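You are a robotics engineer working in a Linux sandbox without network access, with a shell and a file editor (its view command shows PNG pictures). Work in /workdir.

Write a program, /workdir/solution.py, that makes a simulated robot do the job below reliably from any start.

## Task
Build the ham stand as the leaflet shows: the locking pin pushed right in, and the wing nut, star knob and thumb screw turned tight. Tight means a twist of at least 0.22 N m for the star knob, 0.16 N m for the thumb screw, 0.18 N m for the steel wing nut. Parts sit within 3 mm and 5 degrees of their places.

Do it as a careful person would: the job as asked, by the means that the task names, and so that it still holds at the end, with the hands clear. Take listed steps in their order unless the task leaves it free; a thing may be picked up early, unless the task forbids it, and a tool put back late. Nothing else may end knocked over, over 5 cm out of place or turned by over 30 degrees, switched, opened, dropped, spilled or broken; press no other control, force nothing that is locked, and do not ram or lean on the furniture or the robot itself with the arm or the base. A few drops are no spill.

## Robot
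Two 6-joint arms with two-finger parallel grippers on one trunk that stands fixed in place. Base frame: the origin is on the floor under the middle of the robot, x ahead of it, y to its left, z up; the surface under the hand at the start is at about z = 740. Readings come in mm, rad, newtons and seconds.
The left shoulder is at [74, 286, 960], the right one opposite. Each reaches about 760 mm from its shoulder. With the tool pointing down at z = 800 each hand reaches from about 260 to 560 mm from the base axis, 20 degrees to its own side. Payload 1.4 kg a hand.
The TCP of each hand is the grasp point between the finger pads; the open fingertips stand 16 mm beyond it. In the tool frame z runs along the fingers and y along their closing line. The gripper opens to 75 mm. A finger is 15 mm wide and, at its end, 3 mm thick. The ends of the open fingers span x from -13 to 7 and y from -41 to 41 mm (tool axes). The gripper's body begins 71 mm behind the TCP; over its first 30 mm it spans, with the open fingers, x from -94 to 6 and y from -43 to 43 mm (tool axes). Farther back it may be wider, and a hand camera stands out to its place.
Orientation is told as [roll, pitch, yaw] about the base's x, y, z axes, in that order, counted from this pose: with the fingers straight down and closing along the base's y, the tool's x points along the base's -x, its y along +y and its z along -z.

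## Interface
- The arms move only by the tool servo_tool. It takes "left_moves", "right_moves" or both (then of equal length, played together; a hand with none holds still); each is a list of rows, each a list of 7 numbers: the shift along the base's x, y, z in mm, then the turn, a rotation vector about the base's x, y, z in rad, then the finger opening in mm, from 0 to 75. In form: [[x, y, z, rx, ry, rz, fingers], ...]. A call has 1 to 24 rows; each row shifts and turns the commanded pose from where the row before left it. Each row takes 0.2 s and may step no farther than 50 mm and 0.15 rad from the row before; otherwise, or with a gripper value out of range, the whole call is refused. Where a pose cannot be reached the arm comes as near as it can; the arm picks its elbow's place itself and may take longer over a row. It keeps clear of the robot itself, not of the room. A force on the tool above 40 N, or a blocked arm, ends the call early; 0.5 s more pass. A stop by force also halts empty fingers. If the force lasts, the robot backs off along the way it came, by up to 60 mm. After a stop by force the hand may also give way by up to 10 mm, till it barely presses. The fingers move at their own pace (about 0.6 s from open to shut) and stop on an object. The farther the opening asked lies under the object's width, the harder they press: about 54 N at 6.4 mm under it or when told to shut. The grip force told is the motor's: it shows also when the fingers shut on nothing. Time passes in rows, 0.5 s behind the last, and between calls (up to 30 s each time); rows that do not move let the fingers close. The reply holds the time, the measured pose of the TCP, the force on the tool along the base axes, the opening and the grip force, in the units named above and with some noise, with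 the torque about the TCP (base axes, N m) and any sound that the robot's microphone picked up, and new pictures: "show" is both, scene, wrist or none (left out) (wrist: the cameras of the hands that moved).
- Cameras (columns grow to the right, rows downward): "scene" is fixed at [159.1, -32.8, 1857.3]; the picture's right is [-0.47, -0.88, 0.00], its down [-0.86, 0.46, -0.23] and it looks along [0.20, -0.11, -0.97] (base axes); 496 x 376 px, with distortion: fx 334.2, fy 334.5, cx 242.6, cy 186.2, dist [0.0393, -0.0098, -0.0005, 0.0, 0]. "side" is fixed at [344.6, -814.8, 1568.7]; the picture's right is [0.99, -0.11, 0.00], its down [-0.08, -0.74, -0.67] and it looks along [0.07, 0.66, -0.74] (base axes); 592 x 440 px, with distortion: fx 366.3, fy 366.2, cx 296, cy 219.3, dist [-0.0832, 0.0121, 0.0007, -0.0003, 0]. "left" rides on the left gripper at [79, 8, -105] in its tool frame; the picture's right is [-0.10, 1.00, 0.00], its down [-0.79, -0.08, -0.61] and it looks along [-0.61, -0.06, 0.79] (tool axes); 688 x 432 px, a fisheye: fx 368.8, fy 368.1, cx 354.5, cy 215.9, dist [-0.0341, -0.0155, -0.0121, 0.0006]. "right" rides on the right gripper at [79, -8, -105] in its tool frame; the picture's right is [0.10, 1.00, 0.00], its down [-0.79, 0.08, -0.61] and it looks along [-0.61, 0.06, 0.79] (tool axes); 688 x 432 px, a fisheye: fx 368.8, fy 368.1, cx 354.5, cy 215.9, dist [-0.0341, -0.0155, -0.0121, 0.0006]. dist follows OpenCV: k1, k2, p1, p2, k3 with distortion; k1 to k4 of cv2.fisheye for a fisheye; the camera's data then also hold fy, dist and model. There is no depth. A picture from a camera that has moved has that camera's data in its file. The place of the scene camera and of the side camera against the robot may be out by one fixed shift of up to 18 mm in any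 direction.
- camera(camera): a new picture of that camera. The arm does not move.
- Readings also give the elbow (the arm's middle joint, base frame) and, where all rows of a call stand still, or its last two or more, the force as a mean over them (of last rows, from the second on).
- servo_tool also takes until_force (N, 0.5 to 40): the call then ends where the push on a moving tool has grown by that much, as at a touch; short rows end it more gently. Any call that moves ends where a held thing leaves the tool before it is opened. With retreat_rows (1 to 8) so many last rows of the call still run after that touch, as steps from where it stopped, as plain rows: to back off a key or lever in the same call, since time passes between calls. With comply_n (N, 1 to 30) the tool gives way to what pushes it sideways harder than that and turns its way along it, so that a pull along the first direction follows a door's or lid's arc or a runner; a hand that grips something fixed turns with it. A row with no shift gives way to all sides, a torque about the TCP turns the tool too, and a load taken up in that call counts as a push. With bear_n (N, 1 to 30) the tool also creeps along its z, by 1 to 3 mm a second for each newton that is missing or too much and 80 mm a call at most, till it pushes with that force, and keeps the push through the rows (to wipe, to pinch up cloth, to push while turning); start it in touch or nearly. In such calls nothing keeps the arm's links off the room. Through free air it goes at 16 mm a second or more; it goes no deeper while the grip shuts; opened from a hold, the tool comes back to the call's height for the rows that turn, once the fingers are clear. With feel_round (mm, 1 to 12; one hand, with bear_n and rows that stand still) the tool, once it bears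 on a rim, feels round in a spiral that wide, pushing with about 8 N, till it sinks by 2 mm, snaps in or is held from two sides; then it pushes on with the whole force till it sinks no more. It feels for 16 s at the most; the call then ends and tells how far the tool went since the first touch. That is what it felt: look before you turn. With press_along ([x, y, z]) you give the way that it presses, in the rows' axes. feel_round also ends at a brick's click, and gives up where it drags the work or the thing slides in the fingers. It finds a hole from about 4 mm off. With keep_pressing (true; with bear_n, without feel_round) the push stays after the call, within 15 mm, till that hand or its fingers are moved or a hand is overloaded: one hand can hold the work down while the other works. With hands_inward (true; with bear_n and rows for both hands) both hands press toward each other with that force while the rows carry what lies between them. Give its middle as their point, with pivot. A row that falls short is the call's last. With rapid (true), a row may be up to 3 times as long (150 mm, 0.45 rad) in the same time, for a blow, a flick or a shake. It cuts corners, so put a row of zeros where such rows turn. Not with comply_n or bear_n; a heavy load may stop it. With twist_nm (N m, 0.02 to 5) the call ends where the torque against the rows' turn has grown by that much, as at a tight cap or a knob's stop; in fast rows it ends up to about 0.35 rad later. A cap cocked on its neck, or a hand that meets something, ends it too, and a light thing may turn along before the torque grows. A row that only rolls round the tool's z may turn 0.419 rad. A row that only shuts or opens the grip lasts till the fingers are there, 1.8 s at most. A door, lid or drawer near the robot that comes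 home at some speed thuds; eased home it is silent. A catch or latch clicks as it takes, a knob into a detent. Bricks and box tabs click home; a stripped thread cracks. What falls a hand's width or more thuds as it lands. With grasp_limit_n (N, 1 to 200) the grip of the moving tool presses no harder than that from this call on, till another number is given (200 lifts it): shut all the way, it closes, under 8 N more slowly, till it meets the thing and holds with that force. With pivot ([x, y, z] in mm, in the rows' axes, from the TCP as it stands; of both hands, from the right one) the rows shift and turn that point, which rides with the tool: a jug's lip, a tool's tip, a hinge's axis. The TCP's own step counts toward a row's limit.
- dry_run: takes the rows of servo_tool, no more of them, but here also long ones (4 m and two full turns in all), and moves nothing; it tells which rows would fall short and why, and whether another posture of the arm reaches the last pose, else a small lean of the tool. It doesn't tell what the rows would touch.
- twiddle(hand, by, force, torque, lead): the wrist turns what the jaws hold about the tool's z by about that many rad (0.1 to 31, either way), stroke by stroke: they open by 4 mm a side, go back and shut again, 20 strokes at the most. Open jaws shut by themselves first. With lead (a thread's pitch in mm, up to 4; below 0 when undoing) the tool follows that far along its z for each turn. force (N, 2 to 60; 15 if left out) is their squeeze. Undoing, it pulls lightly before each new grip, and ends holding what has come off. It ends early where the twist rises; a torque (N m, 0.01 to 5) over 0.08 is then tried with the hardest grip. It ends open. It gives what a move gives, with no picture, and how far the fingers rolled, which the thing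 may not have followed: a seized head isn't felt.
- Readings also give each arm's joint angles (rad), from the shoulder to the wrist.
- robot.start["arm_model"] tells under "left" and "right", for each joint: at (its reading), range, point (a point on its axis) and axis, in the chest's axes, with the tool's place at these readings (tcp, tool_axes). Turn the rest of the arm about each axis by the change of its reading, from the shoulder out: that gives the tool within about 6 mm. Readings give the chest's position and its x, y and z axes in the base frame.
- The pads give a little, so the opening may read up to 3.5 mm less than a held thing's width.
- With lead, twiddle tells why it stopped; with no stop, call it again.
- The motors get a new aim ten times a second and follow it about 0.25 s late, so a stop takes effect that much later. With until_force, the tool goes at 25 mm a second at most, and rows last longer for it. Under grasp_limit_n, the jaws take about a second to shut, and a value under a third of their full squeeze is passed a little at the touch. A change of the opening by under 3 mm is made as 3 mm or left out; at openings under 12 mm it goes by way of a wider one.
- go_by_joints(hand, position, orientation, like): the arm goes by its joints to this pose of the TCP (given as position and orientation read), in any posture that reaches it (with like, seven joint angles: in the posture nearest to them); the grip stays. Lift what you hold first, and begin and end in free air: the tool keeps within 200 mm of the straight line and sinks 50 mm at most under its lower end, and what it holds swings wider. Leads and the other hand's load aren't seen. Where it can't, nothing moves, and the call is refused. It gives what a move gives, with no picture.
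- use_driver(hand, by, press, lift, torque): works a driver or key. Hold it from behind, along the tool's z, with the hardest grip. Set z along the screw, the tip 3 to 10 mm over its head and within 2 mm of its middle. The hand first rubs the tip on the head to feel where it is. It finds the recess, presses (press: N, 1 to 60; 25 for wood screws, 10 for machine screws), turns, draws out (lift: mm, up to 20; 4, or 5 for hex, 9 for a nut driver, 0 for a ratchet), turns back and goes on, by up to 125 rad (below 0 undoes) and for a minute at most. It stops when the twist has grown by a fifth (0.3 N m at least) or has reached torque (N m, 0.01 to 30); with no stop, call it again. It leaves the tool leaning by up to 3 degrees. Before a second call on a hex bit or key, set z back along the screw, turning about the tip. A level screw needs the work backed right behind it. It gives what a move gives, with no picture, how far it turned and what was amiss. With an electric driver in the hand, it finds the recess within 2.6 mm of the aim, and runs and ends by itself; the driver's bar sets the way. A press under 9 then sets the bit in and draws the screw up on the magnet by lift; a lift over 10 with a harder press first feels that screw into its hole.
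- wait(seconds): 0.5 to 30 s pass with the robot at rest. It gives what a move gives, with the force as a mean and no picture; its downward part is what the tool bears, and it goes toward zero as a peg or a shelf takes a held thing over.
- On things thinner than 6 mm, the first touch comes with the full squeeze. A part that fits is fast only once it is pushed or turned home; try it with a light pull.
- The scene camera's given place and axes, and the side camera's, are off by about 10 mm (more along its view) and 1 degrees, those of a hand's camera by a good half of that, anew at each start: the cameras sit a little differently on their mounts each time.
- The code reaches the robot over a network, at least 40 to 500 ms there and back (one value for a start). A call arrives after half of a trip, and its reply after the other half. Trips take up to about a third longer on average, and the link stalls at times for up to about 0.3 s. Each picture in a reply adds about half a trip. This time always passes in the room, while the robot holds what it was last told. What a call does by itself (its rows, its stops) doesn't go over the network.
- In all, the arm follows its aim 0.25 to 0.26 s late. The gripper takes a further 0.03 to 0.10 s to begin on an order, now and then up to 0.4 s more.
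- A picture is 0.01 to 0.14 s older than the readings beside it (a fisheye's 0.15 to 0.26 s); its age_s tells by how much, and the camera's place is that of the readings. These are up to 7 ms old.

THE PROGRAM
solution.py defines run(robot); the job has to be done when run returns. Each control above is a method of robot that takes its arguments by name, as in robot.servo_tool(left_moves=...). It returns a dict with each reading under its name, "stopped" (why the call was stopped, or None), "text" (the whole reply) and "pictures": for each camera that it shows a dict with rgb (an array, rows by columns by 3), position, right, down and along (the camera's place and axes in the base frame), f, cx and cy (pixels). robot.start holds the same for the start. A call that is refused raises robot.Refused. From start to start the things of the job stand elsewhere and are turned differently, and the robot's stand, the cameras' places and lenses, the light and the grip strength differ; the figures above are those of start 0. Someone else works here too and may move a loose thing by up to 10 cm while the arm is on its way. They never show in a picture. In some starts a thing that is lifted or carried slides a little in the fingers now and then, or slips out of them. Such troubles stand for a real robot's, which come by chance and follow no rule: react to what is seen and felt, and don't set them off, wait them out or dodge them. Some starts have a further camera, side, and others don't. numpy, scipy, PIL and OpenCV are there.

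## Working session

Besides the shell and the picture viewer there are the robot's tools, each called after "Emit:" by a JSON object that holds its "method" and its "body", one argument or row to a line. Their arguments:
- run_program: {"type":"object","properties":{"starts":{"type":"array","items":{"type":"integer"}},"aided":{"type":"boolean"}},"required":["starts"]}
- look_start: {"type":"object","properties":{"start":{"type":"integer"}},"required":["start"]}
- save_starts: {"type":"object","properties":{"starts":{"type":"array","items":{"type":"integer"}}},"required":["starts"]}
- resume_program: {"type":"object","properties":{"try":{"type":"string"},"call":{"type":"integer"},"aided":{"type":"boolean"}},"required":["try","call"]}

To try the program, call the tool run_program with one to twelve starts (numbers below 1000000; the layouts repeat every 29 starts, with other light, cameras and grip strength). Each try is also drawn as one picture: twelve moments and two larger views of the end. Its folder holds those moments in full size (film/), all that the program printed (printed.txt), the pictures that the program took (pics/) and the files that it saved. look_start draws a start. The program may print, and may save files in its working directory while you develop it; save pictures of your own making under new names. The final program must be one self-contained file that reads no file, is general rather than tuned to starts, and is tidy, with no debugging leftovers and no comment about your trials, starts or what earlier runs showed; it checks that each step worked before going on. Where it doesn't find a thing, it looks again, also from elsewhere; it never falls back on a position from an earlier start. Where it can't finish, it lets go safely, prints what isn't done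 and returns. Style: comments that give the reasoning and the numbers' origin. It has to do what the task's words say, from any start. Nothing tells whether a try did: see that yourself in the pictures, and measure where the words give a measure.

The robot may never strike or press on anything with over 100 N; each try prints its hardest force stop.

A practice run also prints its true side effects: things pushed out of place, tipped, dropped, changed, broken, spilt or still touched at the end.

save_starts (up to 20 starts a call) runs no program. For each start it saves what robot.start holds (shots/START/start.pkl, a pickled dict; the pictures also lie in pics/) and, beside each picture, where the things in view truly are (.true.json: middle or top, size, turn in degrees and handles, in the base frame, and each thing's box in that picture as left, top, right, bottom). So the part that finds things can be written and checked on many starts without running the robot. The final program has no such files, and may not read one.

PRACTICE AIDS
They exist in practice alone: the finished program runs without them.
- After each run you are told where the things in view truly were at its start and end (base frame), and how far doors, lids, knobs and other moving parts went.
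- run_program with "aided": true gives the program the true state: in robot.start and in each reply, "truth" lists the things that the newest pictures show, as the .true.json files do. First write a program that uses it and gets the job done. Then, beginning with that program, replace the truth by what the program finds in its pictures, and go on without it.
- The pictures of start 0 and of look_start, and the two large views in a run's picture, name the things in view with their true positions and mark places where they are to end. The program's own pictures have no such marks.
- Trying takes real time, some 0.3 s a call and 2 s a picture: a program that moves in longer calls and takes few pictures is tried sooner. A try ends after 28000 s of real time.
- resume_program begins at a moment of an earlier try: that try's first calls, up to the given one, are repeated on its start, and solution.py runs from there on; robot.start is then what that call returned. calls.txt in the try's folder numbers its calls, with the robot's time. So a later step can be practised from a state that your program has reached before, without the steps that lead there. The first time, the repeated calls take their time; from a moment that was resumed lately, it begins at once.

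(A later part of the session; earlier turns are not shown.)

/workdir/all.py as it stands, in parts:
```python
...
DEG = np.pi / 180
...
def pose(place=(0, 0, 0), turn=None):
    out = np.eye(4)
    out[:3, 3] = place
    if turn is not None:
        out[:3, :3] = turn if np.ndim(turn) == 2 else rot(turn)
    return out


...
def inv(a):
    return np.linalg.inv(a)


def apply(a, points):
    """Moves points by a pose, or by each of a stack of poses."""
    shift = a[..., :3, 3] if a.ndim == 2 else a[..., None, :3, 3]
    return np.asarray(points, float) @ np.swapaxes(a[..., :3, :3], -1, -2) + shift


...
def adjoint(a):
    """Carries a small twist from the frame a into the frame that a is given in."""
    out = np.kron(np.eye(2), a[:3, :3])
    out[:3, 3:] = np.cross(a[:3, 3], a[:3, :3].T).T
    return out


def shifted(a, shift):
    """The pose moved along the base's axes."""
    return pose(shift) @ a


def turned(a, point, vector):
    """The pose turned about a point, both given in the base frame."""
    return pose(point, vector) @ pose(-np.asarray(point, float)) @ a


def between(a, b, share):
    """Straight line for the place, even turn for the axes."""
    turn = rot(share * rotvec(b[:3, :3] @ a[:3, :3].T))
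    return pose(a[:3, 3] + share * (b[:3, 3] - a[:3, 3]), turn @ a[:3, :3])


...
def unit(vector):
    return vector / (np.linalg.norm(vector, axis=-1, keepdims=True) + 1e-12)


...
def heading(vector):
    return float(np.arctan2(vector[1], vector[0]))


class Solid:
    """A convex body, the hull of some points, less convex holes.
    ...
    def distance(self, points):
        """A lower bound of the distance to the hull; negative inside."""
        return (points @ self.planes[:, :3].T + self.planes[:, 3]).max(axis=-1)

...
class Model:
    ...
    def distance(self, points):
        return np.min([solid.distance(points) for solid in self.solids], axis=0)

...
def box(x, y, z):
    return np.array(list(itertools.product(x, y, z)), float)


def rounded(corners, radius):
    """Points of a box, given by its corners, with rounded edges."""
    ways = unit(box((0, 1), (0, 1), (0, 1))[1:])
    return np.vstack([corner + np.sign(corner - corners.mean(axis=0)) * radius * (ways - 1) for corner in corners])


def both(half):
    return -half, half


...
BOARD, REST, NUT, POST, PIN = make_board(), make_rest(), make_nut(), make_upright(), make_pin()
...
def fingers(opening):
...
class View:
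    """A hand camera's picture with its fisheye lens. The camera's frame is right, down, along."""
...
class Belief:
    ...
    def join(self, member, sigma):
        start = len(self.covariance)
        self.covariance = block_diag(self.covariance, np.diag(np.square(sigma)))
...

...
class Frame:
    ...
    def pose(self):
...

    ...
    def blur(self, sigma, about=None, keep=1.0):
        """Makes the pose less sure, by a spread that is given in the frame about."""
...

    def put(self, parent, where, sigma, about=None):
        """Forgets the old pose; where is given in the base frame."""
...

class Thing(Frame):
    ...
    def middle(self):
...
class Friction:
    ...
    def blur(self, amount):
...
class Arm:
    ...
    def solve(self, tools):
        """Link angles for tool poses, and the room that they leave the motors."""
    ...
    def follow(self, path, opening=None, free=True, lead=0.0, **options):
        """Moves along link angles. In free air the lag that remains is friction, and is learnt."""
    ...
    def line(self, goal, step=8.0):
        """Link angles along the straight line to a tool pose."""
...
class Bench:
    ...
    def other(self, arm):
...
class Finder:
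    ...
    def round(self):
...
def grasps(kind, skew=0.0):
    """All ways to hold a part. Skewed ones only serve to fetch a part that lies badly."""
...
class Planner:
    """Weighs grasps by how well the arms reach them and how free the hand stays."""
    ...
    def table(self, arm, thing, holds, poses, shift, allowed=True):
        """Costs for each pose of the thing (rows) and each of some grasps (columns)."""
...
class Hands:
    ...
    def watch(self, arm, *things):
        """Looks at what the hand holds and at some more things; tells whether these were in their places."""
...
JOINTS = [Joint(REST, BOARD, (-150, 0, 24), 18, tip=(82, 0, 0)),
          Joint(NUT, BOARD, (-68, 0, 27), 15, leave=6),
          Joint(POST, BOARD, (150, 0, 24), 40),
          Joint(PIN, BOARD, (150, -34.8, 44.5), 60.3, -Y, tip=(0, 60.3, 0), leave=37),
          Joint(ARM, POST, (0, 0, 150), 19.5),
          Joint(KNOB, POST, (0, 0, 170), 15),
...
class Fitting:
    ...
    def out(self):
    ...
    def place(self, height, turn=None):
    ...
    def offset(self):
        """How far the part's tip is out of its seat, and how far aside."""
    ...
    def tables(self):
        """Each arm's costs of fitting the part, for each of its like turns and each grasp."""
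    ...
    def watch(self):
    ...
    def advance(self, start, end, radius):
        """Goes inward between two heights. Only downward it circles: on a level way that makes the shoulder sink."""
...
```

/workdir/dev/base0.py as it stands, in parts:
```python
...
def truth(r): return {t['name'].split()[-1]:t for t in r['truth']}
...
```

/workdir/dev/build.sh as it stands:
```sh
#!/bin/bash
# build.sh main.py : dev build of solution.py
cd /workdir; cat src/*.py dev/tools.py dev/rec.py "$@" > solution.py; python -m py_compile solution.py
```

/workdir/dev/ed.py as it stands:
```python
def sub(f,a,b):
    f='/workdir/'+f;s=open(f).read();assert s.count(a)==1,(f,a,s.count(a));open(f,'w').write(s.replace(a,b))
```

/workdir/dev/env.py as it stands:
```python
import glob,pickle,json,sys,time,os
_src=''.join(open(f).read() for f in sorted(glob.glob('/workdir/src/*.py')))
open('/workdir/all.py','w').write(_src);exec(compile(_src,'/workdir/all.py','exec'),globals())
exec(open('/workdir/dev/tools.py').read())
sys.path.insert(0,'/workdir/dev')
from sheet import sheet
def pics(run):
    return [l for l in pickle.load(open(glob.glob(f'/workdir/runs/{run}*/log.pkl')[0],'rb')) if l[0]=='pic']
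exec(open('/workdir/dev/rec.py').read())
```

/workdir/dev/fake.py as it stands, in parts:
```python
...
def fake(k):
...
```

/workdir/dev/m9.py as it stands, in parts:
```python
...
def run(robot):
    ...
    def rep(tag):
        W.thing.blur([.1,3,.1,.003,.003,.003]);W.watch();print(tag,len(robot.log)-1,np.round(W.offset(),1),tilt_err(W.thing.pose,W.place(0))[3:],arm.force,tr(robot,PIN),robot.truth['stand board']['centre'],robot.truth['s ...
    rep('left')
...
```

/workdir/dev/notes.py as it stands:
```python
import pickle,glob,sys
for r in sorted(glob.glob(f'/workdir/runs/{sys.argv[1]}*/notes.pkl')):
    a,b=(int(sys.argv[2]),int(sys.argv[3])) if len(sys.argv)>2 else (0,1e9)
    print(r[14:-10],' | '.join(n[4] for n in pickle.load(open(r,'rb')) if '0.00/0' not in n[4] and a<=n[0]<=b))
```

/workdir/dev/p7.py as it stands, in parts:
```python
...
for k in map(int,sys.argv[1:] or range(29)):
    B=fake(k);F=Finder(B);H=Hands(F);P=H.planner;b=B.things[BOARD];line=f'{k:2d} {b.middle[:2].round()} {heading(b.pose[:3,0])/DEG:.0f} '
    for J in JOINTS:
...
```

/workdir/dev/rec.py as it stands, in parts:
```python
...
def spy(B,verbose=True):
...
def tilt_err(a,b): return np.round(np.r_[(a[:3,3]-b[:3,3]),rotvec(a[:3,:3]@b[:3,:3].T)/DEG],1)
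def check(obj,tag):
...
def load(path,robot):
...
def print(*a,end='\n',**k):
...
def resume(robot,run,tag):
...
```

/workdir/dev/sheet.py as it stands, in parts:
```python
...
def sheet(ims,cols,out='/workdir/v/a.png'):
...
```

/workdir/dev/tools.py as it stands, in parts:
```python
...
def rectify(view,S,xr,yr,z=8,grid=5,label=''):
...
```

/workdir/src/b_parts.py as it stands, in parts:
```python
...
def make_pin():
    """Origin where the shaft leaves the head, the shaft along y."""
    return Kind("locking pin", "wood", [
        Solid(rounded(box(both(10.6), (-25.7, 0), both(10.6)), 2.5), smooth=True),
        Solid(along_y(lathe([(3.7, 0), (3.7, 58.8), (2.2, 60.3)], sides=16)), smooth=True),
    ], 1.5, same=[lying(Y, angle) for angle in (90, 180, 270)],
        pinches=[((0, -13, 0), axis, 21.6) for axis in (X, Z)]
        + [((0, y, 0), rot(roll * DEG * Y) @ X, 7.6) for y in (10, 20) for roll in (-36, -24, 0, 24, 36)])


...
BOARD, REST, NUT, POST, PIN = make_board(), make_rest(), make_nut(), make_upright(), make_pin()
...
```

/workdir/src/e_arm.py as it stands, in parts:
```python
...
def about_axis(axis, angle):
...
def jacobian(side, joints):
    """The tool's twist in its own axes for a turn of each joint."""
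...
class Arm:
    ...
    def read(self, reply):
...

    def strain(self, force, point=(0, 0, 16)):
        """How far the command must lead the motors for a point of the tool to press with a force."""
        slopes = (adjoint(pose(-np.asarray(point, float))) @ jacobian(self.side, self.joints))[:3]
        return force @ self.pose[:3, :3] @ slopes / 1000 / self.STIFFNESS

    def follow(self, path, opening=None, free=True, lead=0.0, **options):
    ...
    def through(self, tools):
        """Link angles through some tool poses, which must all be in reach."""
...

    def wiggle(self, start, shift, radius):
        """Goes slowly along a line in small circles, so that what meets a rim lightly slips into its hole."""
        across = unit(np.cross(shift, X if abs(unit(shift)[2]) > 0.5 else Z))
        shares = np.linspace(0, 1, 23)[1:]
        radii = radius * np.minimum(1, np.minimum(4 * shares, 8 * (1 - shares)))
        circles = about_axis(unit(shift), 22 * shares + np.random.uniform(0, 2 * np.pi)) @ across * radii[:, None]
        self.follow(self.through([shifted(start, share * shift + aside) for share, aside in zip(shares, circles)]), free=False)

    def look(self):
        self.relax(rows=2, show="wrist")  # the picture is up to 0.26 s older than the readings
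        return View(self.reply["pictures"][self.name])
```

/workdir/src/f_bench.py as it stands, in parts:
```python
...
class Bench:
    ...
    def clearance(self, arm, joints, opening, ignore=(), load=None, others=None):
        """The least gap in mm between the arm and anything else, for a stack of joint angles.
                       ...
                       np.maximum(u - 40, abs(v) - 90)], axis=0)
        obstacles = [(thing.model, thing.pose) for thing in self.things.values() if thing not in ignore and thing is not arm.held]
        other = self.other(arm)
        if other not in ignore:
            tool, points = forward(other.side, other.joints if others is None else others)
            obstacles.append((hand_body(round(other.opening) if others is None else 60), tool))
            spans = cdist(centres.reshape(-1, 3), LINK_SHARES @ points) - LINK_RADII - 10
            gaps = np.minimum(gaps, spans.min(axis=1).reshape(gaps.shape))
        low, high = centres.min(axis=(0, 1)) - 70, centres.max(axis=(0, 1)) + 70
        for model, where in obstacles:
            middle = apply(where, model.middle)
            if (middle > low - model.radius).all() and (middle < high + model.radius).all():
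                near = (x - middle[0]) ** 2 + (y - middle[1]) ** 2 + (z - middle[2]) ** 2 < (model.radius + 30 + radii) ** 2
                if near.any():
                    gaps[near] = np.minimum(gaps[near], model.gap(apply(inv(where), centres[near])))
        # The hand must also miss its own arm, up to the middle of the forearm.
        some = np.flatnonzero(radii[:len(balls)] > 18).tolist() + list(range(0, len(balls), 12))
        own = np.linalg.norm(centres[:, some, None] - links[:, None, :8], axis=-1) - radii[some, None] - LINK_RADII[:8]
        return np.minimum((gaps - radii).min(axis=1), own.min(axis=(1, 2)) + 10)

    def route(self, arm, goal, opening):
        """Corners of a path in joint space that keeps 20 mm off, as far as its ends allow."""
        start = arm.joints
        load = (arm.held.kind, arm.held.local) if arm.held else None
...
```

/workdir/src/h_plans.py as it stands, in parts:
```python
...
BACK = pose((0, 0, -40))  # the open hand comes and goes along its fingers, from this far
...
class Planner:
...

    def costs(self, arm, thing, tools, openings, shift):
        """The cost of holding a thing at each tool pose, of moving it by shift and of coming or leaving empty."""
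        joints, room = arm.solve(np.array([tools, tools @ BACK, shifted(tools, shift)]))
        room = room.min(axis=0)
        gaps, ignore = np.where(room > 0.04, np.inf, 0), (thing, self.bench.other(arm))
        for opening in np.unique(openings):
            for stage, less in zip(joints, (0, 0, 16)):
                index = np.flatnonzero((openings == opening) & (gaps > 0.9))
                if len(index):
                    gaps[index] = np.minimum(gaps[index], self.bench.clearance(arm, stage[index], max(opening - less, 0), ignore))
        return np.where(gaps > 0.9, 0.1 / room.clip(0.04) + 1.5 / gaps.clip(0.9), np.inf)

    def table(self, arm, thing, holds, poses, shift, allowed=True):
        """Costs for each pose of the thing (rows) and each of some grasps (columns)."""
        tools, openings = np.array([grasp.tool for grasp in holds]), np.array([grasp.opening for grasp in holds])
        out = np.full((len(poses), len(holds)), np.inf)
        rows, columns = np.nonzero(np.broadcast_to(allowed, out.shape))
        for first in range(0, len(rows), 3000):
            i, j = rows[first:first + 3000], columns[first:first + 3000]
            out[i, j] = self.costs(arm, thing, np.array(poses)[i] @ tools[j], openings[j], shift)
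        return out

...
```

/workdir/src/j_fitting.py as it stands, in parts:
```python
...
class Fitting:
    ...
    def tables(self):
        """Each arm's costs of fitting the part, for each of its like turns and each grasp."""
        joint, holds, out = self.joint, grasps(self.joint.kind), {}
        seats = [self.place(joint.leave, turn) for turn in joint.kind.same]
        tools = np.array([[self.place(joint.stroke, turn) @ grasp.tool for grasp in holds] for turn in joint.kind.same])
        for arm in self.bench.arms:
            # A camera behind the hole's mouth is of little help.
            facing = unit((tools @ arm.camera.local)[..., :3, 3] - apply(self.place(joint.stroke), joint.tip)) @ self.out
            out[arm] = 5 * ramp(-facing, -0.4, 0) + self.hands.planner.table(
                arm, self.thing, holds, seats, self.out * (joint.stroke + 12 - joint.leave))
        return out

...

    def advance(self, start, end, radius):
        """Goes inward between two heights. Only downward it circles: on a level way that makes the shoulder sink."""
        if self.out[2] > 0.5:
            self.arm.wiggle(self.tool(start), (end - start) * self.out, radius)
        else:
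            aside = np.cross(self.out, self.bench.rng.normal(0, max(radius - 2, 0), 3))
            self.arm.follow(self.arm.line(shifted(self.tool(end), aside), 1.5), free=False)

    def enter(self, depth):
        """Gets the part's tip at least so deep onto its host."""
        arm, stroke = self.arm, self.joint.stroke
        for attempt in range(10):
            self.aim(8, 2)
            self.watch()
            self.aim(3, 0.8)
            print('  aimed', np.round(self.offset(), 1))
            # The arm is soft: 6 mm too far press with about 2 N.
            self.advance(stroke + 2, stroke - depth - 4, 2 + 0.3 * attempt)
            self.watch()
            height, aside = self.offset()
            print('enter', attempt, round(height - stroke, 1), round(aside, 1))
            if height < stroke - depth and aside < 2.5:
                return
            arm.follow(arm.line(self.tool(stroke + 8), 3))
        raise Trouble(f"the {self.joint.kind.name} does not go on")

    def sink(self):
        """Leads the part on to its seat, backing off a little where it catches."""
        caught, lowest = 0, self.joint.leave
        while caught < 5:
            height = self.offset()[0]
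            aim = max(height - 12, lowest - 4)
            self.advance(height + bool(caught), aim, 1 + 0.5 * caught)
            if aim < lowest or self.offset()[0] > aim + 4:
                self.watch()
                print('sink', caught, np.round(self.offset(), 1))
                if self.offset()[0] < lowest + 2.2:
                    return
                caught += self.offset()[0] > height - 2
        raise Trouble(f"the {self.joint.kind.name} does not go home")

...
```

```bash
cd /workdir; cat > dev/m11.py <<'E'

@guarded
def run(robot):
    W=resume(robot,'045_start3','in3');B=W.bench;spy(B,False);arm=W.arm;b=B.things[BOARD]
    def rep(tag):
        f=arm.force;b.blur([.3,1,.01,.0001,.0001,.004]);W.watch();t=robot.truth;print(tag,len(robot.log)-1,tilt_err(W.thing.pose@pose(W.joint.tip),W.place(0)@pose(W.joint.tip)),f,t['locking pin']['centre'],t['upright']['centre'],t['upright']['foot_top_z'],t['locking pin']['size'],t['locking pin']['tilt'])
    print(robot.truth['locking pin'])
    W.advance(50,44,0);rep('at44')
    for dy,dz,ry,rz in ((0,-2,0,0),(0,-4,0,0),(0,0,3,0),(0,2,-3,0),(0,2,0,0),(2.5,0,0,0),(-2.5,0,0,0),(0,0,0,3),(0,0,0,-3),(0,0,0,0)):
        def tool(h): return shifted(turned(W.tool(h),W.place(10)[:3,3],np.array([0,ry,rz])*DEG),(0,dy,dz))
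        arm.follow(arm.line(tool(46),1.5),free=False);rep(' back')
        arm.follow(arm.line(tool(33),1.5),free=False);rep(f'{dy,dz,ry,rz}')
        if W.offset()[0]<37: break
    check(W,'a')
E
dev/build.sh dev/m11.py
```

```text
(no output)
```

Emit:
{"method": "resume_program", "body": {
  "try": "045_start3",
  "call": 633,
  "aided": true
}}

```text
start 3: the program ran to its end; ended at 1438 s after 63 calls; force stops 0; side effects: jamonero pin is still touched; jamonero board is still touched; picture: runs/049_start3/film.png
truly, at the start (base frame, mm): stand board middle [419.0, -87.0, 772.0], turned -89.0 degrees; spiked rest middle [297.0, 373.0, 765.0], turned 109.0 degrees; upright middle [517.0, 404.0, 832.0], turned -123.0 degrees; locking pin middle [293.0, -328.0, 751.0], turned 163.0 degrees; wooden arm middle [585.0, -402.0, 750.0], turned -101.0 degrees; hoof ring middle [442.0, 259.0, 818.0], turned -91.0 degrees; steel wing nut middle [295.0, -99.0, 747.0], turned -139.0 degrees; star knob middle [456.0, -363.0, 751.0], turned 128.0 degrees; thumb screw middle [547.0, 155.0, 748.0], turned 176.0 degrees; pine holder middle [442.0, 264.0, 762.0], turned -91.0 degrees; leaflet middle [722.0, -101.0, 873.0], turned -88.0 degrees
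truly, at the end (base frame, mm): stand board middle [418.0, -86.0, 772.0], turned -89.0 degrees; spiked rest middle [417.0, 29.0, 789.0], turned -89.0 degrees; upright middle [421.0, -237.0, 856.0], turned 90.0 degrees; locking pin middle [362.0, -236.0, 786.0], turned 179.0 degrees; wooden arm middle [585.0, -402.0, 750.0], turned -101.0 degrees; hoof ring middle [442.0, 259.0, 818.0], turned -91.0 degrees; steel wing nut middle [417.0, -18.0, 778.0], turned 36.0 degrees; star knob middle [456.0, -363.0, 751.0], turned 128.0 degrees; thumb screw middle [547.0, 155.0, 748.0], turned 176.0 degrees; leaflet middle [722.0, -101.0, 873.0], turned -88.0 degrees
```

```bash
cd /workdir; cat runs/049*/log.txt
```

```text
{'name': 'locking pin', 'centre': [351.0, -237.0, 784.0], 'size': [22.0, 86.0, 22.0], 'yaw': -81.0, 'tilt': 87, 'foot_top_z': [772.0, 796.0]}
at44 3 [-45.4   0.4   0.3   0.3   0.5  -0.1] [-0.7  1.3  0.8] [357.0, -237.0, 784.0] [420.0, -237.0, 856.0] [764.0, 949.0] [22.0, 86.0, 22.0] 88
 back 6 [-45.5   0.8   0.   -0.   -0.2   1. ] [0.4 0.9 2.5] [357.0, -237.0, 783.0] [420.0, -237.0, 856.0] [764.0, 949.0] [22.0, 86.0, 22.0] 88
(0, -2, 0, 0) 9 [-39.7   1.   -0.4   0.6   2.1   0.4] [-6.4 -4.2  5. ] [363.0, -237.0, 785.0] [420.0, -237.0, 856.0] [764.0, 949.0] [22.0, 86.0, 22.0] 89
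 back 12 [-43.5  -0.9   0.7   0.4  -1.2  -1.3] [ 1.3 -0.9 -1.2] [359.0, -237.0, 783.0] [420.0, -237.0, 856.0] [764.0, 949.0] [22.0, 86.0, 22.0] 88
(0, -4, 0, 0) 15 [-40.2  -0.    0.2   1.3   2.1  -0.8] [-6.1 -2.1  4.2] [363.0, -237.0, 785.0] [420.0, -237.0, 856.0] [764.0, 949.0] [22.0, 86.0, 22.0] 90
 back 18 [-45.8   1.9  -0.3   0.5   3.3   1.2] [ 0.3 -0.1 -0.8] [357.0, -237.0, 786.0] [420.0, -237.0, 856.0] [764.0, 949.0] [22.0, 86.0, 22.0] 89
(0, 0, 3, 0) 21 [-40.4   0.4   0.    0.7   4.3  -1. ] [-4.6 -3.6 -1.3] [363.0, -236.0, 787.0] [420.0, -237.0, 856.0] [764.0, 949.0] [22.0, 86.0, 22.0] 89
 back 24 [-43.6  -0.8   1.7  -1.3  -4.    0. ] [ 0.8 -0.4 -2.2] [359.0, -238.0, 782.0] [420.0, -237.0, 856.0] [764.0, 949.0] [22.0, 86.0, 22.0] 87
(0, 2, -3, 0) 27 [-39.5   0.1   1.8  -0.2  -1.2  -0.2] [-3.4 -1.3  2. ] [363.0, -237.0, 784.0] [421.0, -237.0, 856.0] [764.0, 949.0] [22.0, 86.0, 22.0] 89
 back 30 [-45.5  -1.2   1.8  -0.6  -0.5  -0.2] [ 1.3 -0.7 -2.7] [358.0, -238.0, 785.0] [421.0, -237.0, 856.0] [764.0, 949.0] [22.0, 86.0, 22.0] 88
(0, 2, 0, 0) 33 [-40.4  -0.5   1.    0.3   1.6  -0.1] [-4.6 -1.1  1.1] [363.0, -237.0, 786.0] [421.0, -237.0, 856.0] [764.0, 949.0] [22.0, 86.0, 22.0] 89
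 back 36 [-41.8   0.3   1.   -1.   -2.2   0.3] [ 2.  -5.1 -0.6] [361.0, -237.0, 783.0] [421.0, -237.0, 856.0] [764.0, 949.0] [22.0, 86.0, 22.0] 88
(2.5, 0, 0, 0) 39 [-40.3   0.2   0.5   0.2   1.4  -0.4] [-6.4 -5.4  2.6] [363.0, -236.0, 785.0] [421.0, -236.0, 856.0] [764.0, 949.0] [22.0, 86.0, 22.0] 89
 back 42 [-46.1  -1.1   0.6   0.2   0.2  -0.1] [0.1 1.6 1.4] [357.0, -238.0, 784.0] [421.0, -236.0, 856.0] [764.0, 949.0] [22.0, 86.0, 22.0] 89
(-2.5, 0, 0, 0) 45 [-40.3   0.7   0.1   0.7   2.4   1.1] [-4.8 -0.5  1.6] [363.0, -238.0, 785.0] [421.0, -236.0, 856.0] [764.0, 949.0] [22.0, 86.0, 22.0] 90
 back 48 [-47.   -0.7   0.7   0.2  -0.3   2. ] [-0.8  2.6  2.2] [356.0, -239.0, 784.0] [421.0, -236.0, 856.0] [764.0, 949.0] [22.0, 86.0, 22.0] 89
(0, 0, 0, 3) 51 [-41.9   0.3   0.6   0.7   2.2   2.5] [-6.7 -0.6  2.3] [361.0, -238.0, 786.0] [421.0, -236.0, 856.0] [764.0, 949.0] [22.0, 86.0, 22.0] 90
 back 54 [-45.9  -1.2   1.   -0.3  -0.2  -3. ] [ 1.8 -1.2 -1.9] [357.0, -236.0, 784.0] [421.0, -236.0, 856.0] [764.0, 949.0] [22.0, 86.0, 22.0] 89
(0, 0, 0, -3) 57 [-38.3  -0.8   0.6   0.2   0.9  -3.1] [-5.7 -1.4  3.5] [365.0, -235.0, 785.0] [421.0, -237.0, 856.0] [764.0, 949.0] [22.0, 86.0, 22.0] 89
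 back 60 [-46.7  -0.6   0.7   0.1   0.2  -0.5] [-0.3  3.2  0.4] [356.0, -237.0, 784.0] [421.0, -237.0, 856.0] [764.0, 949.0] [22.0, 86.0, 22.0] 89
(0, 0, 0, 0) 63 [-40.9  -0.2   0.7   1.    3.   -0.8] [-4.8 -2.6  3.2] [362.0, -236.0, 786.0] [421.0, -237.0, 856.0] [764.0, 949.0] [22.0, 86.0, 22.0] 90
== ck a call 696
calls 64 pics 0 real 107 robot 96 clock 1437.7
```

```bash
cd /workdir/dev; export OMP_NUM_THREADS=1; python - <<'E'
from env import *
run='/workdir/runs/038_start3';log=pickle.load(open(run+'/rec.pkl','rb'));N=pickle.load(open(run+'/notes.pkl','rb'));out=[]
for c,name in ((64,'right'),(68,'right'),(80,'right')):
    n=[n for n in N if n[0]==c and n[2]=='upright'][-1];p=log[c][2]['pictures'][name];v=View({**p,'rgb':cv2.imdecode(p['rgb'],-1)})
    eye=inv(n[3])[:3,3];print(eye.round())
    sy=np.sign(eye[1]);sx=np.sign(eye[0])
    out.append(rectify(v,n[3]@pose((0,15*sy,0),np.column_stack([X,Z,-Y])),(-20,20),(-5,45),z=9,label=f'{c} y face'))
    out.append(rectify(v,n[3]@pose((15*sx,0,0),np.column_stack([Y,Z,X])),(-20,20),(-5,45),z=9,label=f'{c} x face'))
sheet(out,4)
E
ls ../start0/pics ../shots/3/* | head -30
```

```text
[-177.   83.  109.]
[-181.   83.  109.]
[-177.   80.  120.]
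../shots/3/start.pkl

../shots/3/pics:
000_left.json
000_left.png
000_left.true.json
000_right.json
000_right.png
000_right.true.json
000_scene.json
000_scene.png
000_scene.true.json
000_side.json
000_side.png
000_side.true.json

../start0/pics:
000_left.json
000_left.png
000_right.json
000_right.png
000_scene.json
000_scene.png
000_side.json
000_side.png
```

View /workdir/v/a.png

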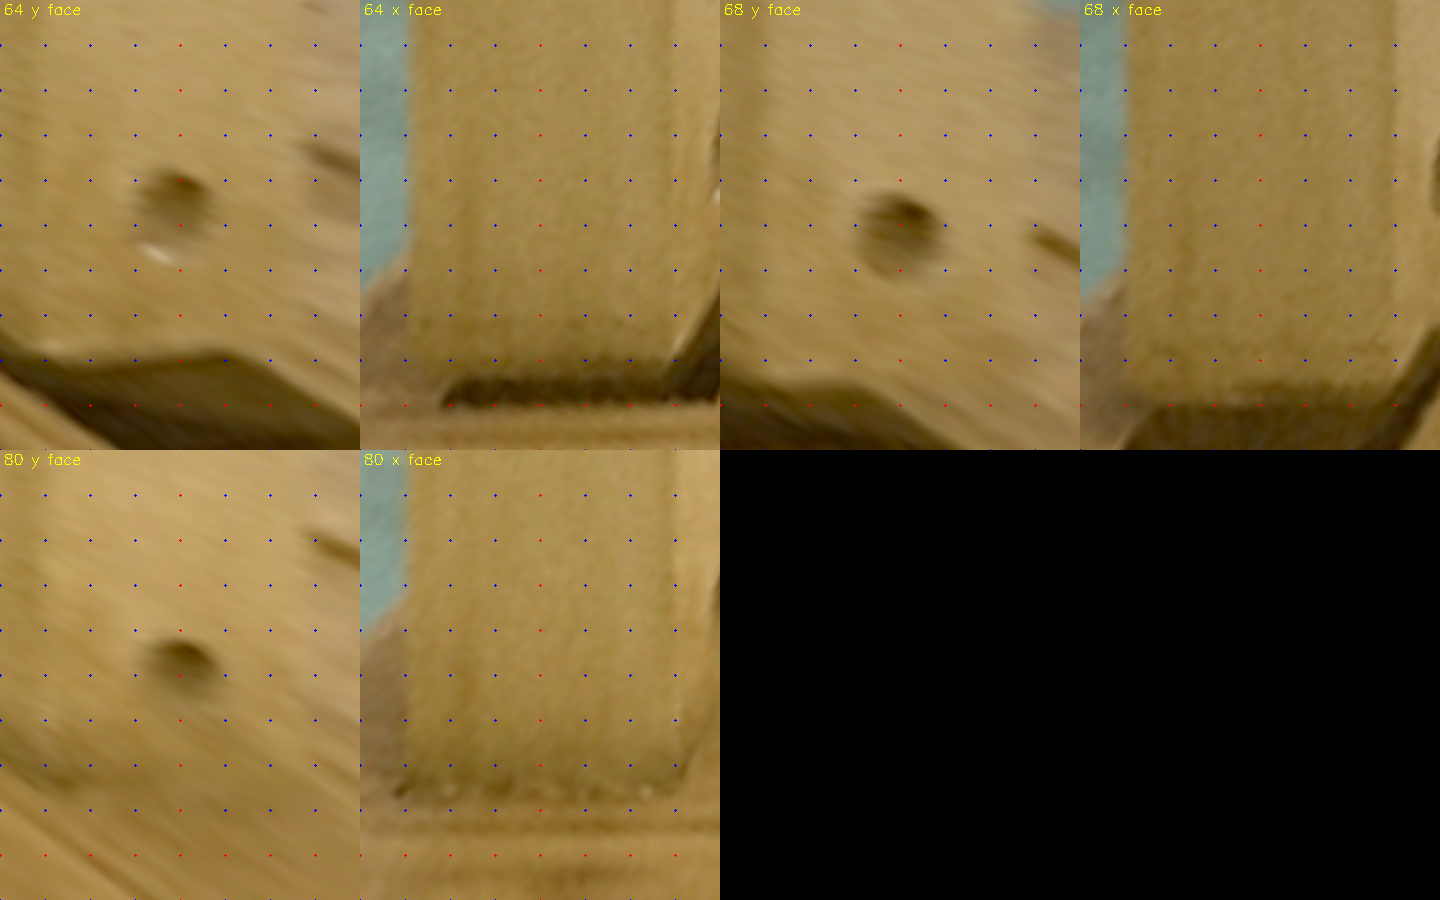

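```bash
cd /workdir/dev; export OMP_NUM_THREADS=1; python - <<'E'
from ed import sub
sub('src/f_bench.py','''                if near.any():
                    gaps[near] = np.minimum(gaps[near], model.gap(apply(inv(where), centres[near])))
''','''                if near.any():
                    gap = model.gap(apply(inv(where), centres[near]))
                    gaps[near] = np.minimum(gaps[near], gap)
                    # An edge can slip between the balls, so close calls are checked against the fingers' faces.
                    for k in np.unique(np.nonzero(near)[0][gap < 7]):
                        if (gaps[k] > radii).all():
                            edges = apply(inv(tools[k]) @ where, model.points)
                            edges = edges[(abs(edges - (-30, 0, -18)) < (45, opening / 2 + 30, 42)).all(axis=1)]
                            exact[k] = fingers(round(opening)).distance(edges).min(initial=exact[k])
''')
sub('src/f_bench.py','''        low, high = centres.min(axis=(0, 1)) - 70, centres.max(axis=(0, 1)) + 70
''','''        low, high = centres.min(axis=(0, 1)) - 70, centres.max(axis=(0, 1)) + 70
        exact = np.full(len(tools), np.inf)
''')
sub('src/f_bench.py','''        return np.minimum((gaps - radii).min(axis=1), own.min(axis=(1, 2)) + 10)''','''        return np.min([(gaps - radii).min(axis=1), exact - 1, own.min(axis=(1, 2)) + 10], axis=0)''')
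E
python - <<'E'
from env import *
W=load('/workdir/runs/045_start3/ck_in3.pkl',None);B=W.bench;a=W.arm;b=B.things[BOARD]
for h in (46,43,41,40,39,37):
    e=apply(inv(W.tool(h))@b.pose,b.model.points)
    print(h,fingers(7).distance(e).min().round(1),B.clearance(a,a.solve(W.tool(h))[0][None],7,(B.left,)))
t=time.time();T=W.tables();print(time.time()-t,[c.min() for c in T.values()])
E
```

```text
46 6.1 [5.14]
43 3.4 [2.435]
41 1.6 [0.445]
40 1.1 [-0.555]
39 0.2 [-0.992]
37 -0.5 [-0.992]
4.62064003944397 [np.float64(0.4809813856836324), np.float64(1.0686518588423177)]
```

```bash
cd /workdir; sed -i 's/W.thing.blur(\[.1,3,.1,.003,.003,.003\]);W.watch()/W.thing.blur([.1,3,.1,.003,.003,.003]);B.things[BOARD].blur([.5,2,.01,.0001,.0001,.008]);W.watch_free()/' dev/m9.py; dev/build.sh dev/m9.py
```

```text
(no output)
```

Emit:
{"method": "resume_program", "body": {
  "try": "038_start3",
  "call": 580,
  "aided": true
}}

```text
start 3: the program ran to its end; ended at 1398 s after 97 calls; force stops 0; side effects: jamonero pin is still touched; jamonero board is still touched; picture: runs/050_start3/film.png
truly, at the start (base frame, mm): stand board middle [419.0, -87.0, 772.0], turned -89.0 degrees; spiked rest middle [297.0, 373.0, 765.0], turned 109.0 degrees; upright middle [517.0, 404.0, 832.0], turned -123.0 degrees; locking pin middle [293.0, -328.0, 751.0], turned 163.0 degrees; wooden arm middle [585.0, -402.0, 750.0], turned -101.0 degrees; hoof ring middle [442.0, 259.0, 818.0], turned -91.0 degrees; steel wing nut middle [295.0, -99.0, 747.0], turned -139.0 degrees; star knob middle [456.0, -363.0, 751.0], turned 128.0 degrees; thumb screw middle [547.0, 155.0, 748.0], turned 176.0 degrees; pine holder middle [442.0, 264.0, 762.0], turned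 -91.0 degrees; leaflet middle [722.0, -101.0, 873.0], turned -88.0 degrees
truly, at the end (base frame, mm): stand board middle [418.0, -86.0, 772.0], turned -89.0 degrees; spiked rest middle [417.0, 29.0, 789.0], turned -89.0 degrees; upright middle [421.0, -236.0, 856.0], turned 90.0 degrees; locking pin middle [363.0, -236.0, 785.0], turned -135.0 degrees; wooden arm middle [585.0, -402.0, 750.0], turned -101.0 degrees; hoof ring middle [442.0, 259.0, 818.0], turned -91.0 degrees; steel wing nut middle [417.0, -18.0, 778.0], turned 36.0 degrees; star knob middle [456.0, -363.0, 751.0], turned 128.0 degrees; thumb screw middle [547.0, 155.0, 748.0], turned 176.0 degrees; leaflet middle [722.0, -101.0, 873.0], turned -88.0 degrees
EXC <run_path>.Trouble: the locking pin does not go home
```

```bash
cd /workdir; cat runs/050*/log.txt
```

```text
helper cost 1.2254654886952223
right left [[ 0.11 -0.91  0.39 -4.71]
 [-0.97  0.    0.26  6.89]
 [-0.24 -0.41 -0.88 10.59]
 [ 0.    0.    0.    1.  ]]
== ck hover3 call 621
  aimed [63.4  0.2]
enter 0 -1.0 0.8
  aimed [64.4  0.6]
enter 1 -0.9 0.8
  aimed [64.   0.4]
enter 2 -0.9 0.8
  aimed [64.7  0.5]
enter 3 -1.4 0.6
  aimed [63.5  0.5]
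enter 4 -7.5 1.1
== ck in3 call 661
sink 0 [41.   0.8]
sink 1 [40.4  0.9]
sink 2 [40.5  0.8]
sink 3 [40.3  0.9]
sink 4 [40.3  0.9]
sink:1974 < run:2165 < run:2155 Trouble('the locking pin does not go home')
calls 98 pics 0 real 137 robot 117 clock 1398.3
```

```bash
cd /workdir/dev; export OMP_NUM_THREADS=1; python r3.py 050 hover3 580 | cut -c1-150 | grep '^l'; python - <<'E'
from env import *
for r in ('045','050'):
    W=load(f'/workdir/runs/{r}_start3/ck_in3.pkl',None);B=W.bench;a=W.arm;b=B.things[BOARD]
    print(tilt_err(inv(W.thing.local),a.grip.tool),W.turn.round(1)[:3,:3].tolist(),a.grip.opening,a.opening)
    for h in (46,43,41,40,39,37):
        print(h,[B.clearance(a,a.solve(T)[0][None],op,(B.left,W.thing)).round(1) for T in (W.tool(h),W.place(h)@a.grip.tool) for op in (7,16)])
E
python notes.py 050 20 42
```

```text
l44:oard 0.57/401/17 d2.9/0.0 | l44: pin 0.61/59/10 d1.8/0.4 [-9.7  1.   0.4 -0.5  0.1 -0.2]
l50:oard 0.59/391/7 d0.4/0.2 | l50: pin 0.60/53/3 d0.8/0.3 [ 1.   0.8 -0.3  0.3  1.9 -0.4]
l53:oard 0.61/401/7 d0.4/0.2 | l53: pin 0.57/60/3 d0.9/0.2 [-6.4 -0.9 -0.1 -0.6 -1.1 -0.5]
l58:oard 0.62/394/4 d0.3/0.1 | l58: pin 0.60/55/7 d1.2/0.5 [ 0.9 -0.4 -0.7  0.3  1.7 -1. ]
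l61:oard 0.62/406/2 d0.3/0.0 | l61: pin 0.63/57/4 d0.8/0.6 [-9.7  1.4  0.7  0.   0.4  0.4]
l67:oard 0.61/394/3 d0.5/0.0 | l67: pin 0.61/52/1 d0.5/0.1 [ 0.9  0.7  0.4  0.7  1.8 -0. ]
l70:oard 0.62/406/2 d0.2/0.1 | l70: pin 0.57/59/3 d0.8/0.4 [-8.1 -0.3 -0.  -0.  -0.1 -0.4]
l74:oard 0.60/392/3 d0.5/0.1 | l74: pin 0.59/49/5 d0.3/1.1 [ 1.5 -0.3 -0.1  0.6  2.5 -0.7]
l77:oard 0.62/411/2 d0.3/0.1 | l77: pin 0.56/59/5 d0.9/0.3 [-7.9  0.2  0.4 -0.2 -0.  -0.6]
l81:oard 0.60/399/4 d0.3/0.1 | l81: pin 0.70/52/4 d0.8/0.3 [ 7.5 -1.1 -0.2 -0.4 -0.1 -0.8]
l85:oard 0.59/390/4 d0.6/0.1 | l85: pin 0.60/40/3 d0.1/1.0 [19.3  0.6 -0.6  0.6  3.1  0.7]
l88:oard 0.59/393/1 d0.1/0.1 | l88: pin 0.61/41/3 d0.4/0.4 [19.9  0.7 -0.6  0.2  2.6  0.1]
l91:oard 0.59/395/1 d0.1/0.0 | l91: pin 0.61/41/3 d0.5/0.1 [19.8  0.7 -0.6  0.1  2.7 -0. ]
l94:oard 0.59/394/2 d0.1/0.1 | l94: pin 0.58/40/5 d0.8/0.1 [20.   0.8 -0.5  0.1  2.3  0.1]
l97:oard 0.59/393/2 d0.2/0.1 | l97: pin 0.60/41/4 d0.8/0.2 [20.   0.9 -0.4  0.1  2.2  0.2]
[ 0.5  1.4 -0.1 -1.   1.4 -0.5] [[0.0, 0.0, 1.0], [0.0, 1.0, 0.0], [-1.0, 0.0, 0.0]] 16 6.5
46 [array([5.1]), array([5.1]), array([7.4]), array([7.4])]
43 [array([2.4]), array([2.9]), array([4.4]), array([4.5])]
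41 [array([0.4]), array([2.2]), array([2.4]), array([4.])]
40 [array([-0.6]), array([1.7]), array([1.4]), array([3.3])]
39 [array([-1.]), array([0.9]), array([0.4]), array([2.5])]
37 [array([-1.]), array([-0.4]), array([-0.4]), array([1.2])]
[ 0.6  1.5 -0.1 -2.5  2.8 -0.1] [[0.0, 0.0, 1.0], [0.0, 1.0, 0.0], [-1.0, 0.0, 0.0]] 16 6.5
46 [array([4.3]), array([4.6]), array([7.4]), array([7.4])]
43 [array([1.6]), array([2.8]), array([4.4]), array([4.5])]
41 [array([-0.1]), array([1.6]), array([2.4]), array([4.])]
40 [array([-1.1]), array([0.7]), array([1.4]), array([3.3])]
39 [array([-1.4]), array([0.3]), array([0.4]), array([2.5])]
37 [array([-1.4]), array([-1.5]), array([-0.4]), array([1.2])]
050_start3 r25: pin 0.73/90/1 d1.0/1.0 | r27: pin 0.77/78/1 d0.8/0.7 | r30: pin 0.74/86/8 d1.9/0.7 | r37: pin 0.82/72/1 d0.7/1.2
```

```bash
cd /workdir/dev; export OMP_NUM_THREADS=1; python - <<'E'
from ed import sub
s=open('/workdir/src/e_arm.py').read();a=s.index('    def wiggle(');b=s.index('    def look(')
s=s[:a]+'''    def wiggle(self, goal, way, radius, point):
        """Goes slowly to a pose while a point of the tool circles about the way, so that what meets a rim slips into its hole.

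        Shoulder and elbow take no part in the circles: going to and fro under their load, they would sink.
        """
        start, shares = self.pose, np.linspace(0, 1, 23)[1:]
        radii = radius * np.minimum(1, np.minimum(4 * shares, 8 * (1 - shares)))
        circles = about_axis(way, 18 * shares + np.random.uniform(0, 2 * np.pi)) @ unit(np.cross(way, (1, 2, 3))) * radii[:, None]
        slopes = (np.eye(3) - np.outer(way, way)) @ self.levers(point) * (0.5, 0, 0, 1, 1, 1)
        turns = circles @ np.linalg.solve(slopes @ slopes.T + 30 ** 2 * np.eye(3), slopes) * (0.5, 0, 0, 1, 1, 1)
        self.follow(self.through([between(start, goal, share) for share in shares]) + turns, free=False)

'''+s[b:];open('/workdir/src/e_arm.py','w').write(s)
sub('src/e_arm.py','''    def strain(self, force, point=(0, 0, 16)):
        """How far the command must lead the motors for a point of the tool to press with a force."""
        slopes = (adjoint(pose(-np.asarray(point, float))) @ jacobian(self.side, self.joints))[:3]
        return force @ self.pose[:3, :3] @ slopes / 1000 / self.STIFFNESS
''','''    def levers(self, point):
        """How a point of the tool moves, along the base's axes, for a turn of each joint."""
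        return self.pose[:3, :3] @ (adjoint(pose(-np.asarray(point, float))) @ jacobian(self.side, self.joints))[:3]

    def strain(self, force, point=(0, 0, 16)):
        """How far the command must lead the motors for a point of the tool to press with a force."""
        return force @ self.levers(point) / 1000 / self.STIFFNESS
''')
s=open('/workdir/src/j_fitting.py').read();a=s.index('    def advance(');b=s.index('    def enter(')
s=s[:a]+'''    def advance(self, height, radius):
        self.arm.wiggle(self.tool(height), self.out, radius, apply(self.thing.local, self.joint.tip))

'''+s[b:];open('/workdir/src/j_fitting.py','w').write(s)
sub('src/j_fitting.py','self.advance(stroke + 2, stroke - depth - 4, 2 + 0.3 * attempt)','self.advance(stroke - depth - 4, 1.5 + 0.3 * attempt)')
sub('src/j_fitting.py','''            self.advance(height + bool(caught), aim, 1 + 0.5 * caught)''','''            if caught:
                self.arm.follow(self.arm.line(self.tool(height + 2), 2), free=False)
            self.advance(aim, 1 + 0.5 * caught)''')
sub('src/h_plans.py','''    def costs(self, arm, thing, tools, openings, shift):
        """The cost of holding a thing at each tool pose, of moving it by shift and of coming or leaving empty."""
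        joints, room = arm.solve(np.array([tools, tools @ BACK, shifted(tools, shift)]))
        room = room.min(axis=0)
        gaps, ignore = np.where(room > 0.04, np.inf, 0), (thing, self.bench.other(arm))
        for opening in np.unique(openings):
            for stage, less in zip(joints, (0, 0, 16)):
                index = np.flatnonzero((openings == opening) & (gaps > 0.9))
                if len(index):
                    gaps[index] = np.minimum(gaps[index], self.bench.clearance(arm, stage[index], max(opening - less, 0), ignore))
''','''    def costs(self, arm, thing, tools, openings, shift):
        """The cost of holding a thing at each tool pose, of moving it by shift and of coming or leaving empty.

        openings has two columns: the fingers open, and shut on the thing.
        """
        joints, room = arm.solve(np.array([tools, tools @ BACK, shifted(tools, shift)]))
        room = room.min(axis=0)
        gaps, ignore = np.where(room > 0.04, np.inf, 0), (thing, self.bench.other(arm))
        for stage, shut in ((0, 0), (1, 0), (2, 1), (0, 1)):
            for opening in np.unique(openings[:, shut]):
                index = np.flatnonzero((openings[:, shut] == opening) & (gaps > 0.9))
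                if len(index):
                    gaps[index] = np.minimum(gaps[index], self.bench.clearance(arm, joints[stage, index], opening, ignore))
''')
sub('src/h_plans.py','''np.array([grasp.opening for grasp in holds])''','''np.array([(grasp.opening, grasp.width) for grasp in holds])''')
sub('src/j_fitting.py','''        seats = [self.place(joint.leave, turn) for turn in joint.kind.same]
''','''        lowest = max(joint.leave - 4, 0)  # the part may sit some mm off in the grip
        seats = [self.place(lowest, turn) for turn in joint.kind.same]
''')
sub('src/j_fitting.py','(joint.stroke + 12 - joint.leave))','(joint.stroke + 12 - lowest))')
E
cd ..; dev/build.sh dev/m9.py
```

```text
(no output)
```

Emit:
{"method": "resume_program", "body": {
  "try": "038_start3",
  "call": 580,
  "aided": true
}}

```text
start 3: the program ran to its end; ended at 1439 s after 98 calls; force stops 0; side effects: jamonero pin is still touched; picture: runs/051_start3/film.png
truly, at the start (base frame, mm): stand board middle [419.0, -87.0, 772.0], turned -89.0 degrees; spiked rest middle [297.0, 373.0, 765.0], turned 109.0 degrees; upright middle [517.0, 404.0, 832.0], turned -123.0 degrees; locking pin middle [293.0, -328.0, 751.0], turned 163.0 degrees; wooden arm middle [585.0, -402.0, 750.0], turned -101.0 degrees; hoof ring middle [442.0, 259.0, 818.0], turned -91.0 degrees; steel wing nut middle [295.0, -99.0, 747.0], turned -139.0 degrees; star knob middle [456.0, -363.0, 751.0], turned 128.0 degrees; thumb screw middle [547.0, 155.0, 748.0], turned 176.0 degrees; pine holder middle [442.0, 264.0, 762.0], turned -91.0 degrees; leaflet middle [722.0, -101.0, 873.0], turned -88.0 degrees
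truly, at the end (base frame, mm): stand board middle [418.0, -87.0, 772.0], turned -89.0 degrees; spiked rest middle [417.0, 29.0, 789.0], turned -89.0 degrees; upright middle [421.0, -236.0, 856.0], turned 91.0 degrees; locking pin middle [395.0, -237.0, 784.0], turned 92.0 degrees; wooden arm middle [585.0, -402.0, 750.0], turned -101.0 degrees; hoof ring middle [442.0, 259.0, 818.0], turned -91.0 degrees; steel wing nut middle [417.0, -19.0, 778.0], turned 36.0 degrees; star knob middle [456.0, -363.0, 751.0], turned 128.0 degrees; thumb screw middle [547.0, 155.0, 748.0], turned 176.0 degrees; leaflet middle [722.0, -101.0, 873.0], turned -88.0 degrees
```

```bash
cd /workdir; cat runs/051*/log.txt
```

```text
helper cost 1.6889227391411255
left right [[ 0.25  0.91  0.32 -3.87]
 [-0.79  0.    0.61 12.69]
 [ 0.56 -0.41  0.72 -8.7 ]
 [ 0.    0.    0.    1.  ]]
== ck hover3 call 637
  aimed [64.1  0.8]
enter 0 -6.8 1.5
== ck in3 call 645
sink 0 [32.9  1.8]
== ck left3 call 655
left 77 [32.9  0. ] [-0.  0.  0.] [-0.2  0.9  0.3] locking pin in board [151.1 -53.6  42. ] yaw -177 tilt 176 foot [768.0, 796.0] [418.0, -87.0, 772.0] -89.0
1.5341185086429325 [[ -0.78   0.4    0.48  -6.08]
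 [  0.6    0.69   0.41 -38.04]
 [ -0.17   0.61  -0.78  12.78]
 [  0.     0.     0.     1.  ]]
lag [-1.4 -1.4  0.6 -0.3 -0.2 -0.3] [ -7.  34. -48.  38.   0.  -8.] 
34 86 [36.2  0.5] [ 0.3 -0.3 -0.1] [-1.   1.3  0.1] locking pin in board [151.1 -53.6  42. ] yaw -177 tilt 176 foot [769.0, 796.0] [418.0, -87.0, 772.0] -89.0
lag [-10.4  -4.4  -2.   -0.1   1.3  -1.4] [-16.  31. -40.  19.  12. -13.] 
24 89 [36.   1.1] [ 0.6 -0.4 -0.1] [-0.3  1.  -0.1] locking pin in board [151.1 -53.6  42. ] yaw -177 tilt 176 foot [768.0, 796.0] [418.0, -87.0, 772.0] -89.0
lag [-0.6  3.2 -1.8  0.7  0.4 -0.2] [ -3.  34. -46.  16.  18.  -7.] 
14 92 [36.1  1. ] [ 0.6 -0.4 -0.1] [0.2 1.8 0.1] locking pin in board [148.5 -30.6  43. ] yaw 177 tilt 165 foot [768.0, 798.0] [418.0, -87.0, 772.0] -89.0
lag [-3.6 -2.5 -0.7 -0.1  0.4 -0.6] [ -9.  30. -37.  23.  -4. -10.] 
4 95 [36.1  1. ] [ 0.6 -0.4 -0.1] [-0.5 -0.3 -0.3] locking pin in board [149.6 -26.6  44. ] yaw -179 tilt 165 foot [769.0, 798.0] [418.0, -87.0, 772.0] -89.0
lag [-10.1  -3.7  -1.3   0.3   0.4  -0.9] [-21.  31. -39.  17.  17. -14.] 
-3 98 [36.1  1. ] [ 0.6 -0.4 -0.1] [ 0.1  0.6 -0.5] locking pin in board [149.6 -25.6  44. ] yaw -179 tilt 165 foot [769.0, 798.0] [418.0, -87.0, 772.0] -89.0
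== ck end3 call 678
calls 99 pics 0 real 136 robot 115 clock 1439.0
```

```bash
cd /workdir/dev; export OMP_NUM_THREADS=1; python - <<'E'
from ed import sub
sub('src/b_parts.py','''        Solid(rounded(box(both(10.6), (-25.7, 0), both(10.6)), 2.5), smooth=True),''','''        Solid(rounded(box(both(10.6), (-25.7, 0), both(10.6)), 2.5), smooth=True),''')
sub('src/b_parts.py','''pinches=[((0, -13, 0), axis, 21.6) for axis in (X, Z)]
''','''pinches=[((0, y, 0), axis, 21.6) for axis in (X, Z) for y in (-13, -19)]
        + [((0, y, 0), unit(X + side * Z), 28.6) for side in (-1, 1) for y in (-13, -19)]
''')
E
cat > p9.py <<'E'
from fake import *
J=JOINTS[3];G=[g for g in grasps(PIN)];gc=np.array([g.cost for g in G]);w=np.array([g.width for g in G]);tools=np.array([g.tool for g in G]);print(len(G))
up=tools[:,2,2]<.2
for k in map(int,sys.argv[1:] or range(29)):
    B=fake(k);P=Planner(B);b=B.things[BOARD];print(f'{k:2d} {b.middle[:2].round()} {heading(b.pose[:3,0])/DEG:.0f}',end=' ')
    for j in JOINTS[:3]:
        th=B.things[j.kind];th.put(b,b.pose@j.seat,np.ones(6)*.01)
    th=B.things[PIN];out=-b.pose[:3,1];seat=b.pose@J.seat
    for arm in B.arms:
        c=P.table(arm,th,G,[shifted(seat,-2*out)],out*42,w>10)[0]
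        c2=P.table(arm,th,G,[shifted(seat,-2*out)],out*74,c<99)[0]
        print('|',arm.name[0],' '.join(f'{n}:{x[m].min():.1f}' for n,x,m in (('face',c,(w>10)&(w<25)),('diag',c,w>25),('all',c2,(w>10)&(w<25))) if x[m].min()<99),end=' ')
    print()
E
time python p9.py
```

```text
3524
 0 [ 494. -150.] -87 | l  | r face:0.4 all:0.5 
 1 [565. -37.] -84 | l  | r face:0.3 all:0.3 
 2 [384. -56.] -94 | l  | r  
 3 [419. -87.] -89 | l  | r  
 4 [510. -70.] -90 | l  | r face:0.4 all:0.4 
 5 [485. -23.] -89 | l face:0.3 all:0.4 | r face:0.4 all:0.4 
 6 [410.  30.] -90 | l  | r  
 7 [478. -80.] 97 | l  | r  
 8 [ 367. -169.] -91 | l  | r  
 9 [377.  24.] -88 | l  | r  
10 [ 538. -127.] -92 | l  | r face:0.3 all:0.4 
11 [561.  24.] -90 | l face:0.3 all:0.3 | r face:0.3 all:0.3 
12 [475. -35.] -85 | l face:0.7 all:0.7 | r face:0.4 all:0.5 
13 [483. -39.] -101 | l face:0.3 all:1.7 | r face:0.4 all:1.7 
14 [ 520. -104.] -91 | l  | r face:0.4 all:0.4 
15 [586. -65.] 88 | l  | r  
16 [460. -20.] -90 | l face:0.3 all:1.1 | r face:0.4 all:1.1 
17 [508. -23.] -92 | l face:0.3 all:0.3 | r face:0.3 all:0.4 
18 [ 465. -157.] -90 | l  | r face:0.5 all:1.4 
19 [ 337. -146.] -94 | l  | r  
20 [474. -22.] -99 | l face:0.3 | r face:0.4 
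21 [ 484. -108.] -91 | l  | r face:0.4 all:0.6 
22 [427. -17.] 92 | l  | r  
23 [457.  -8.] 75 | l  | r  
24 [ 460. -139.] -87 | l  | r face:0.5 all:0.9 
25 [465. -85.] -90 | l  | r face:0.5 all:0.8 
26 [ 425. -153.] -92 | l  | r  
27 [ 465. -112.] -90 | l  | r face:0.5 all:0.9 
28 [415. -30.] -94 | l  | r  
real	0m21.512s
user	0m18.751s
sys	0m2.677s
```

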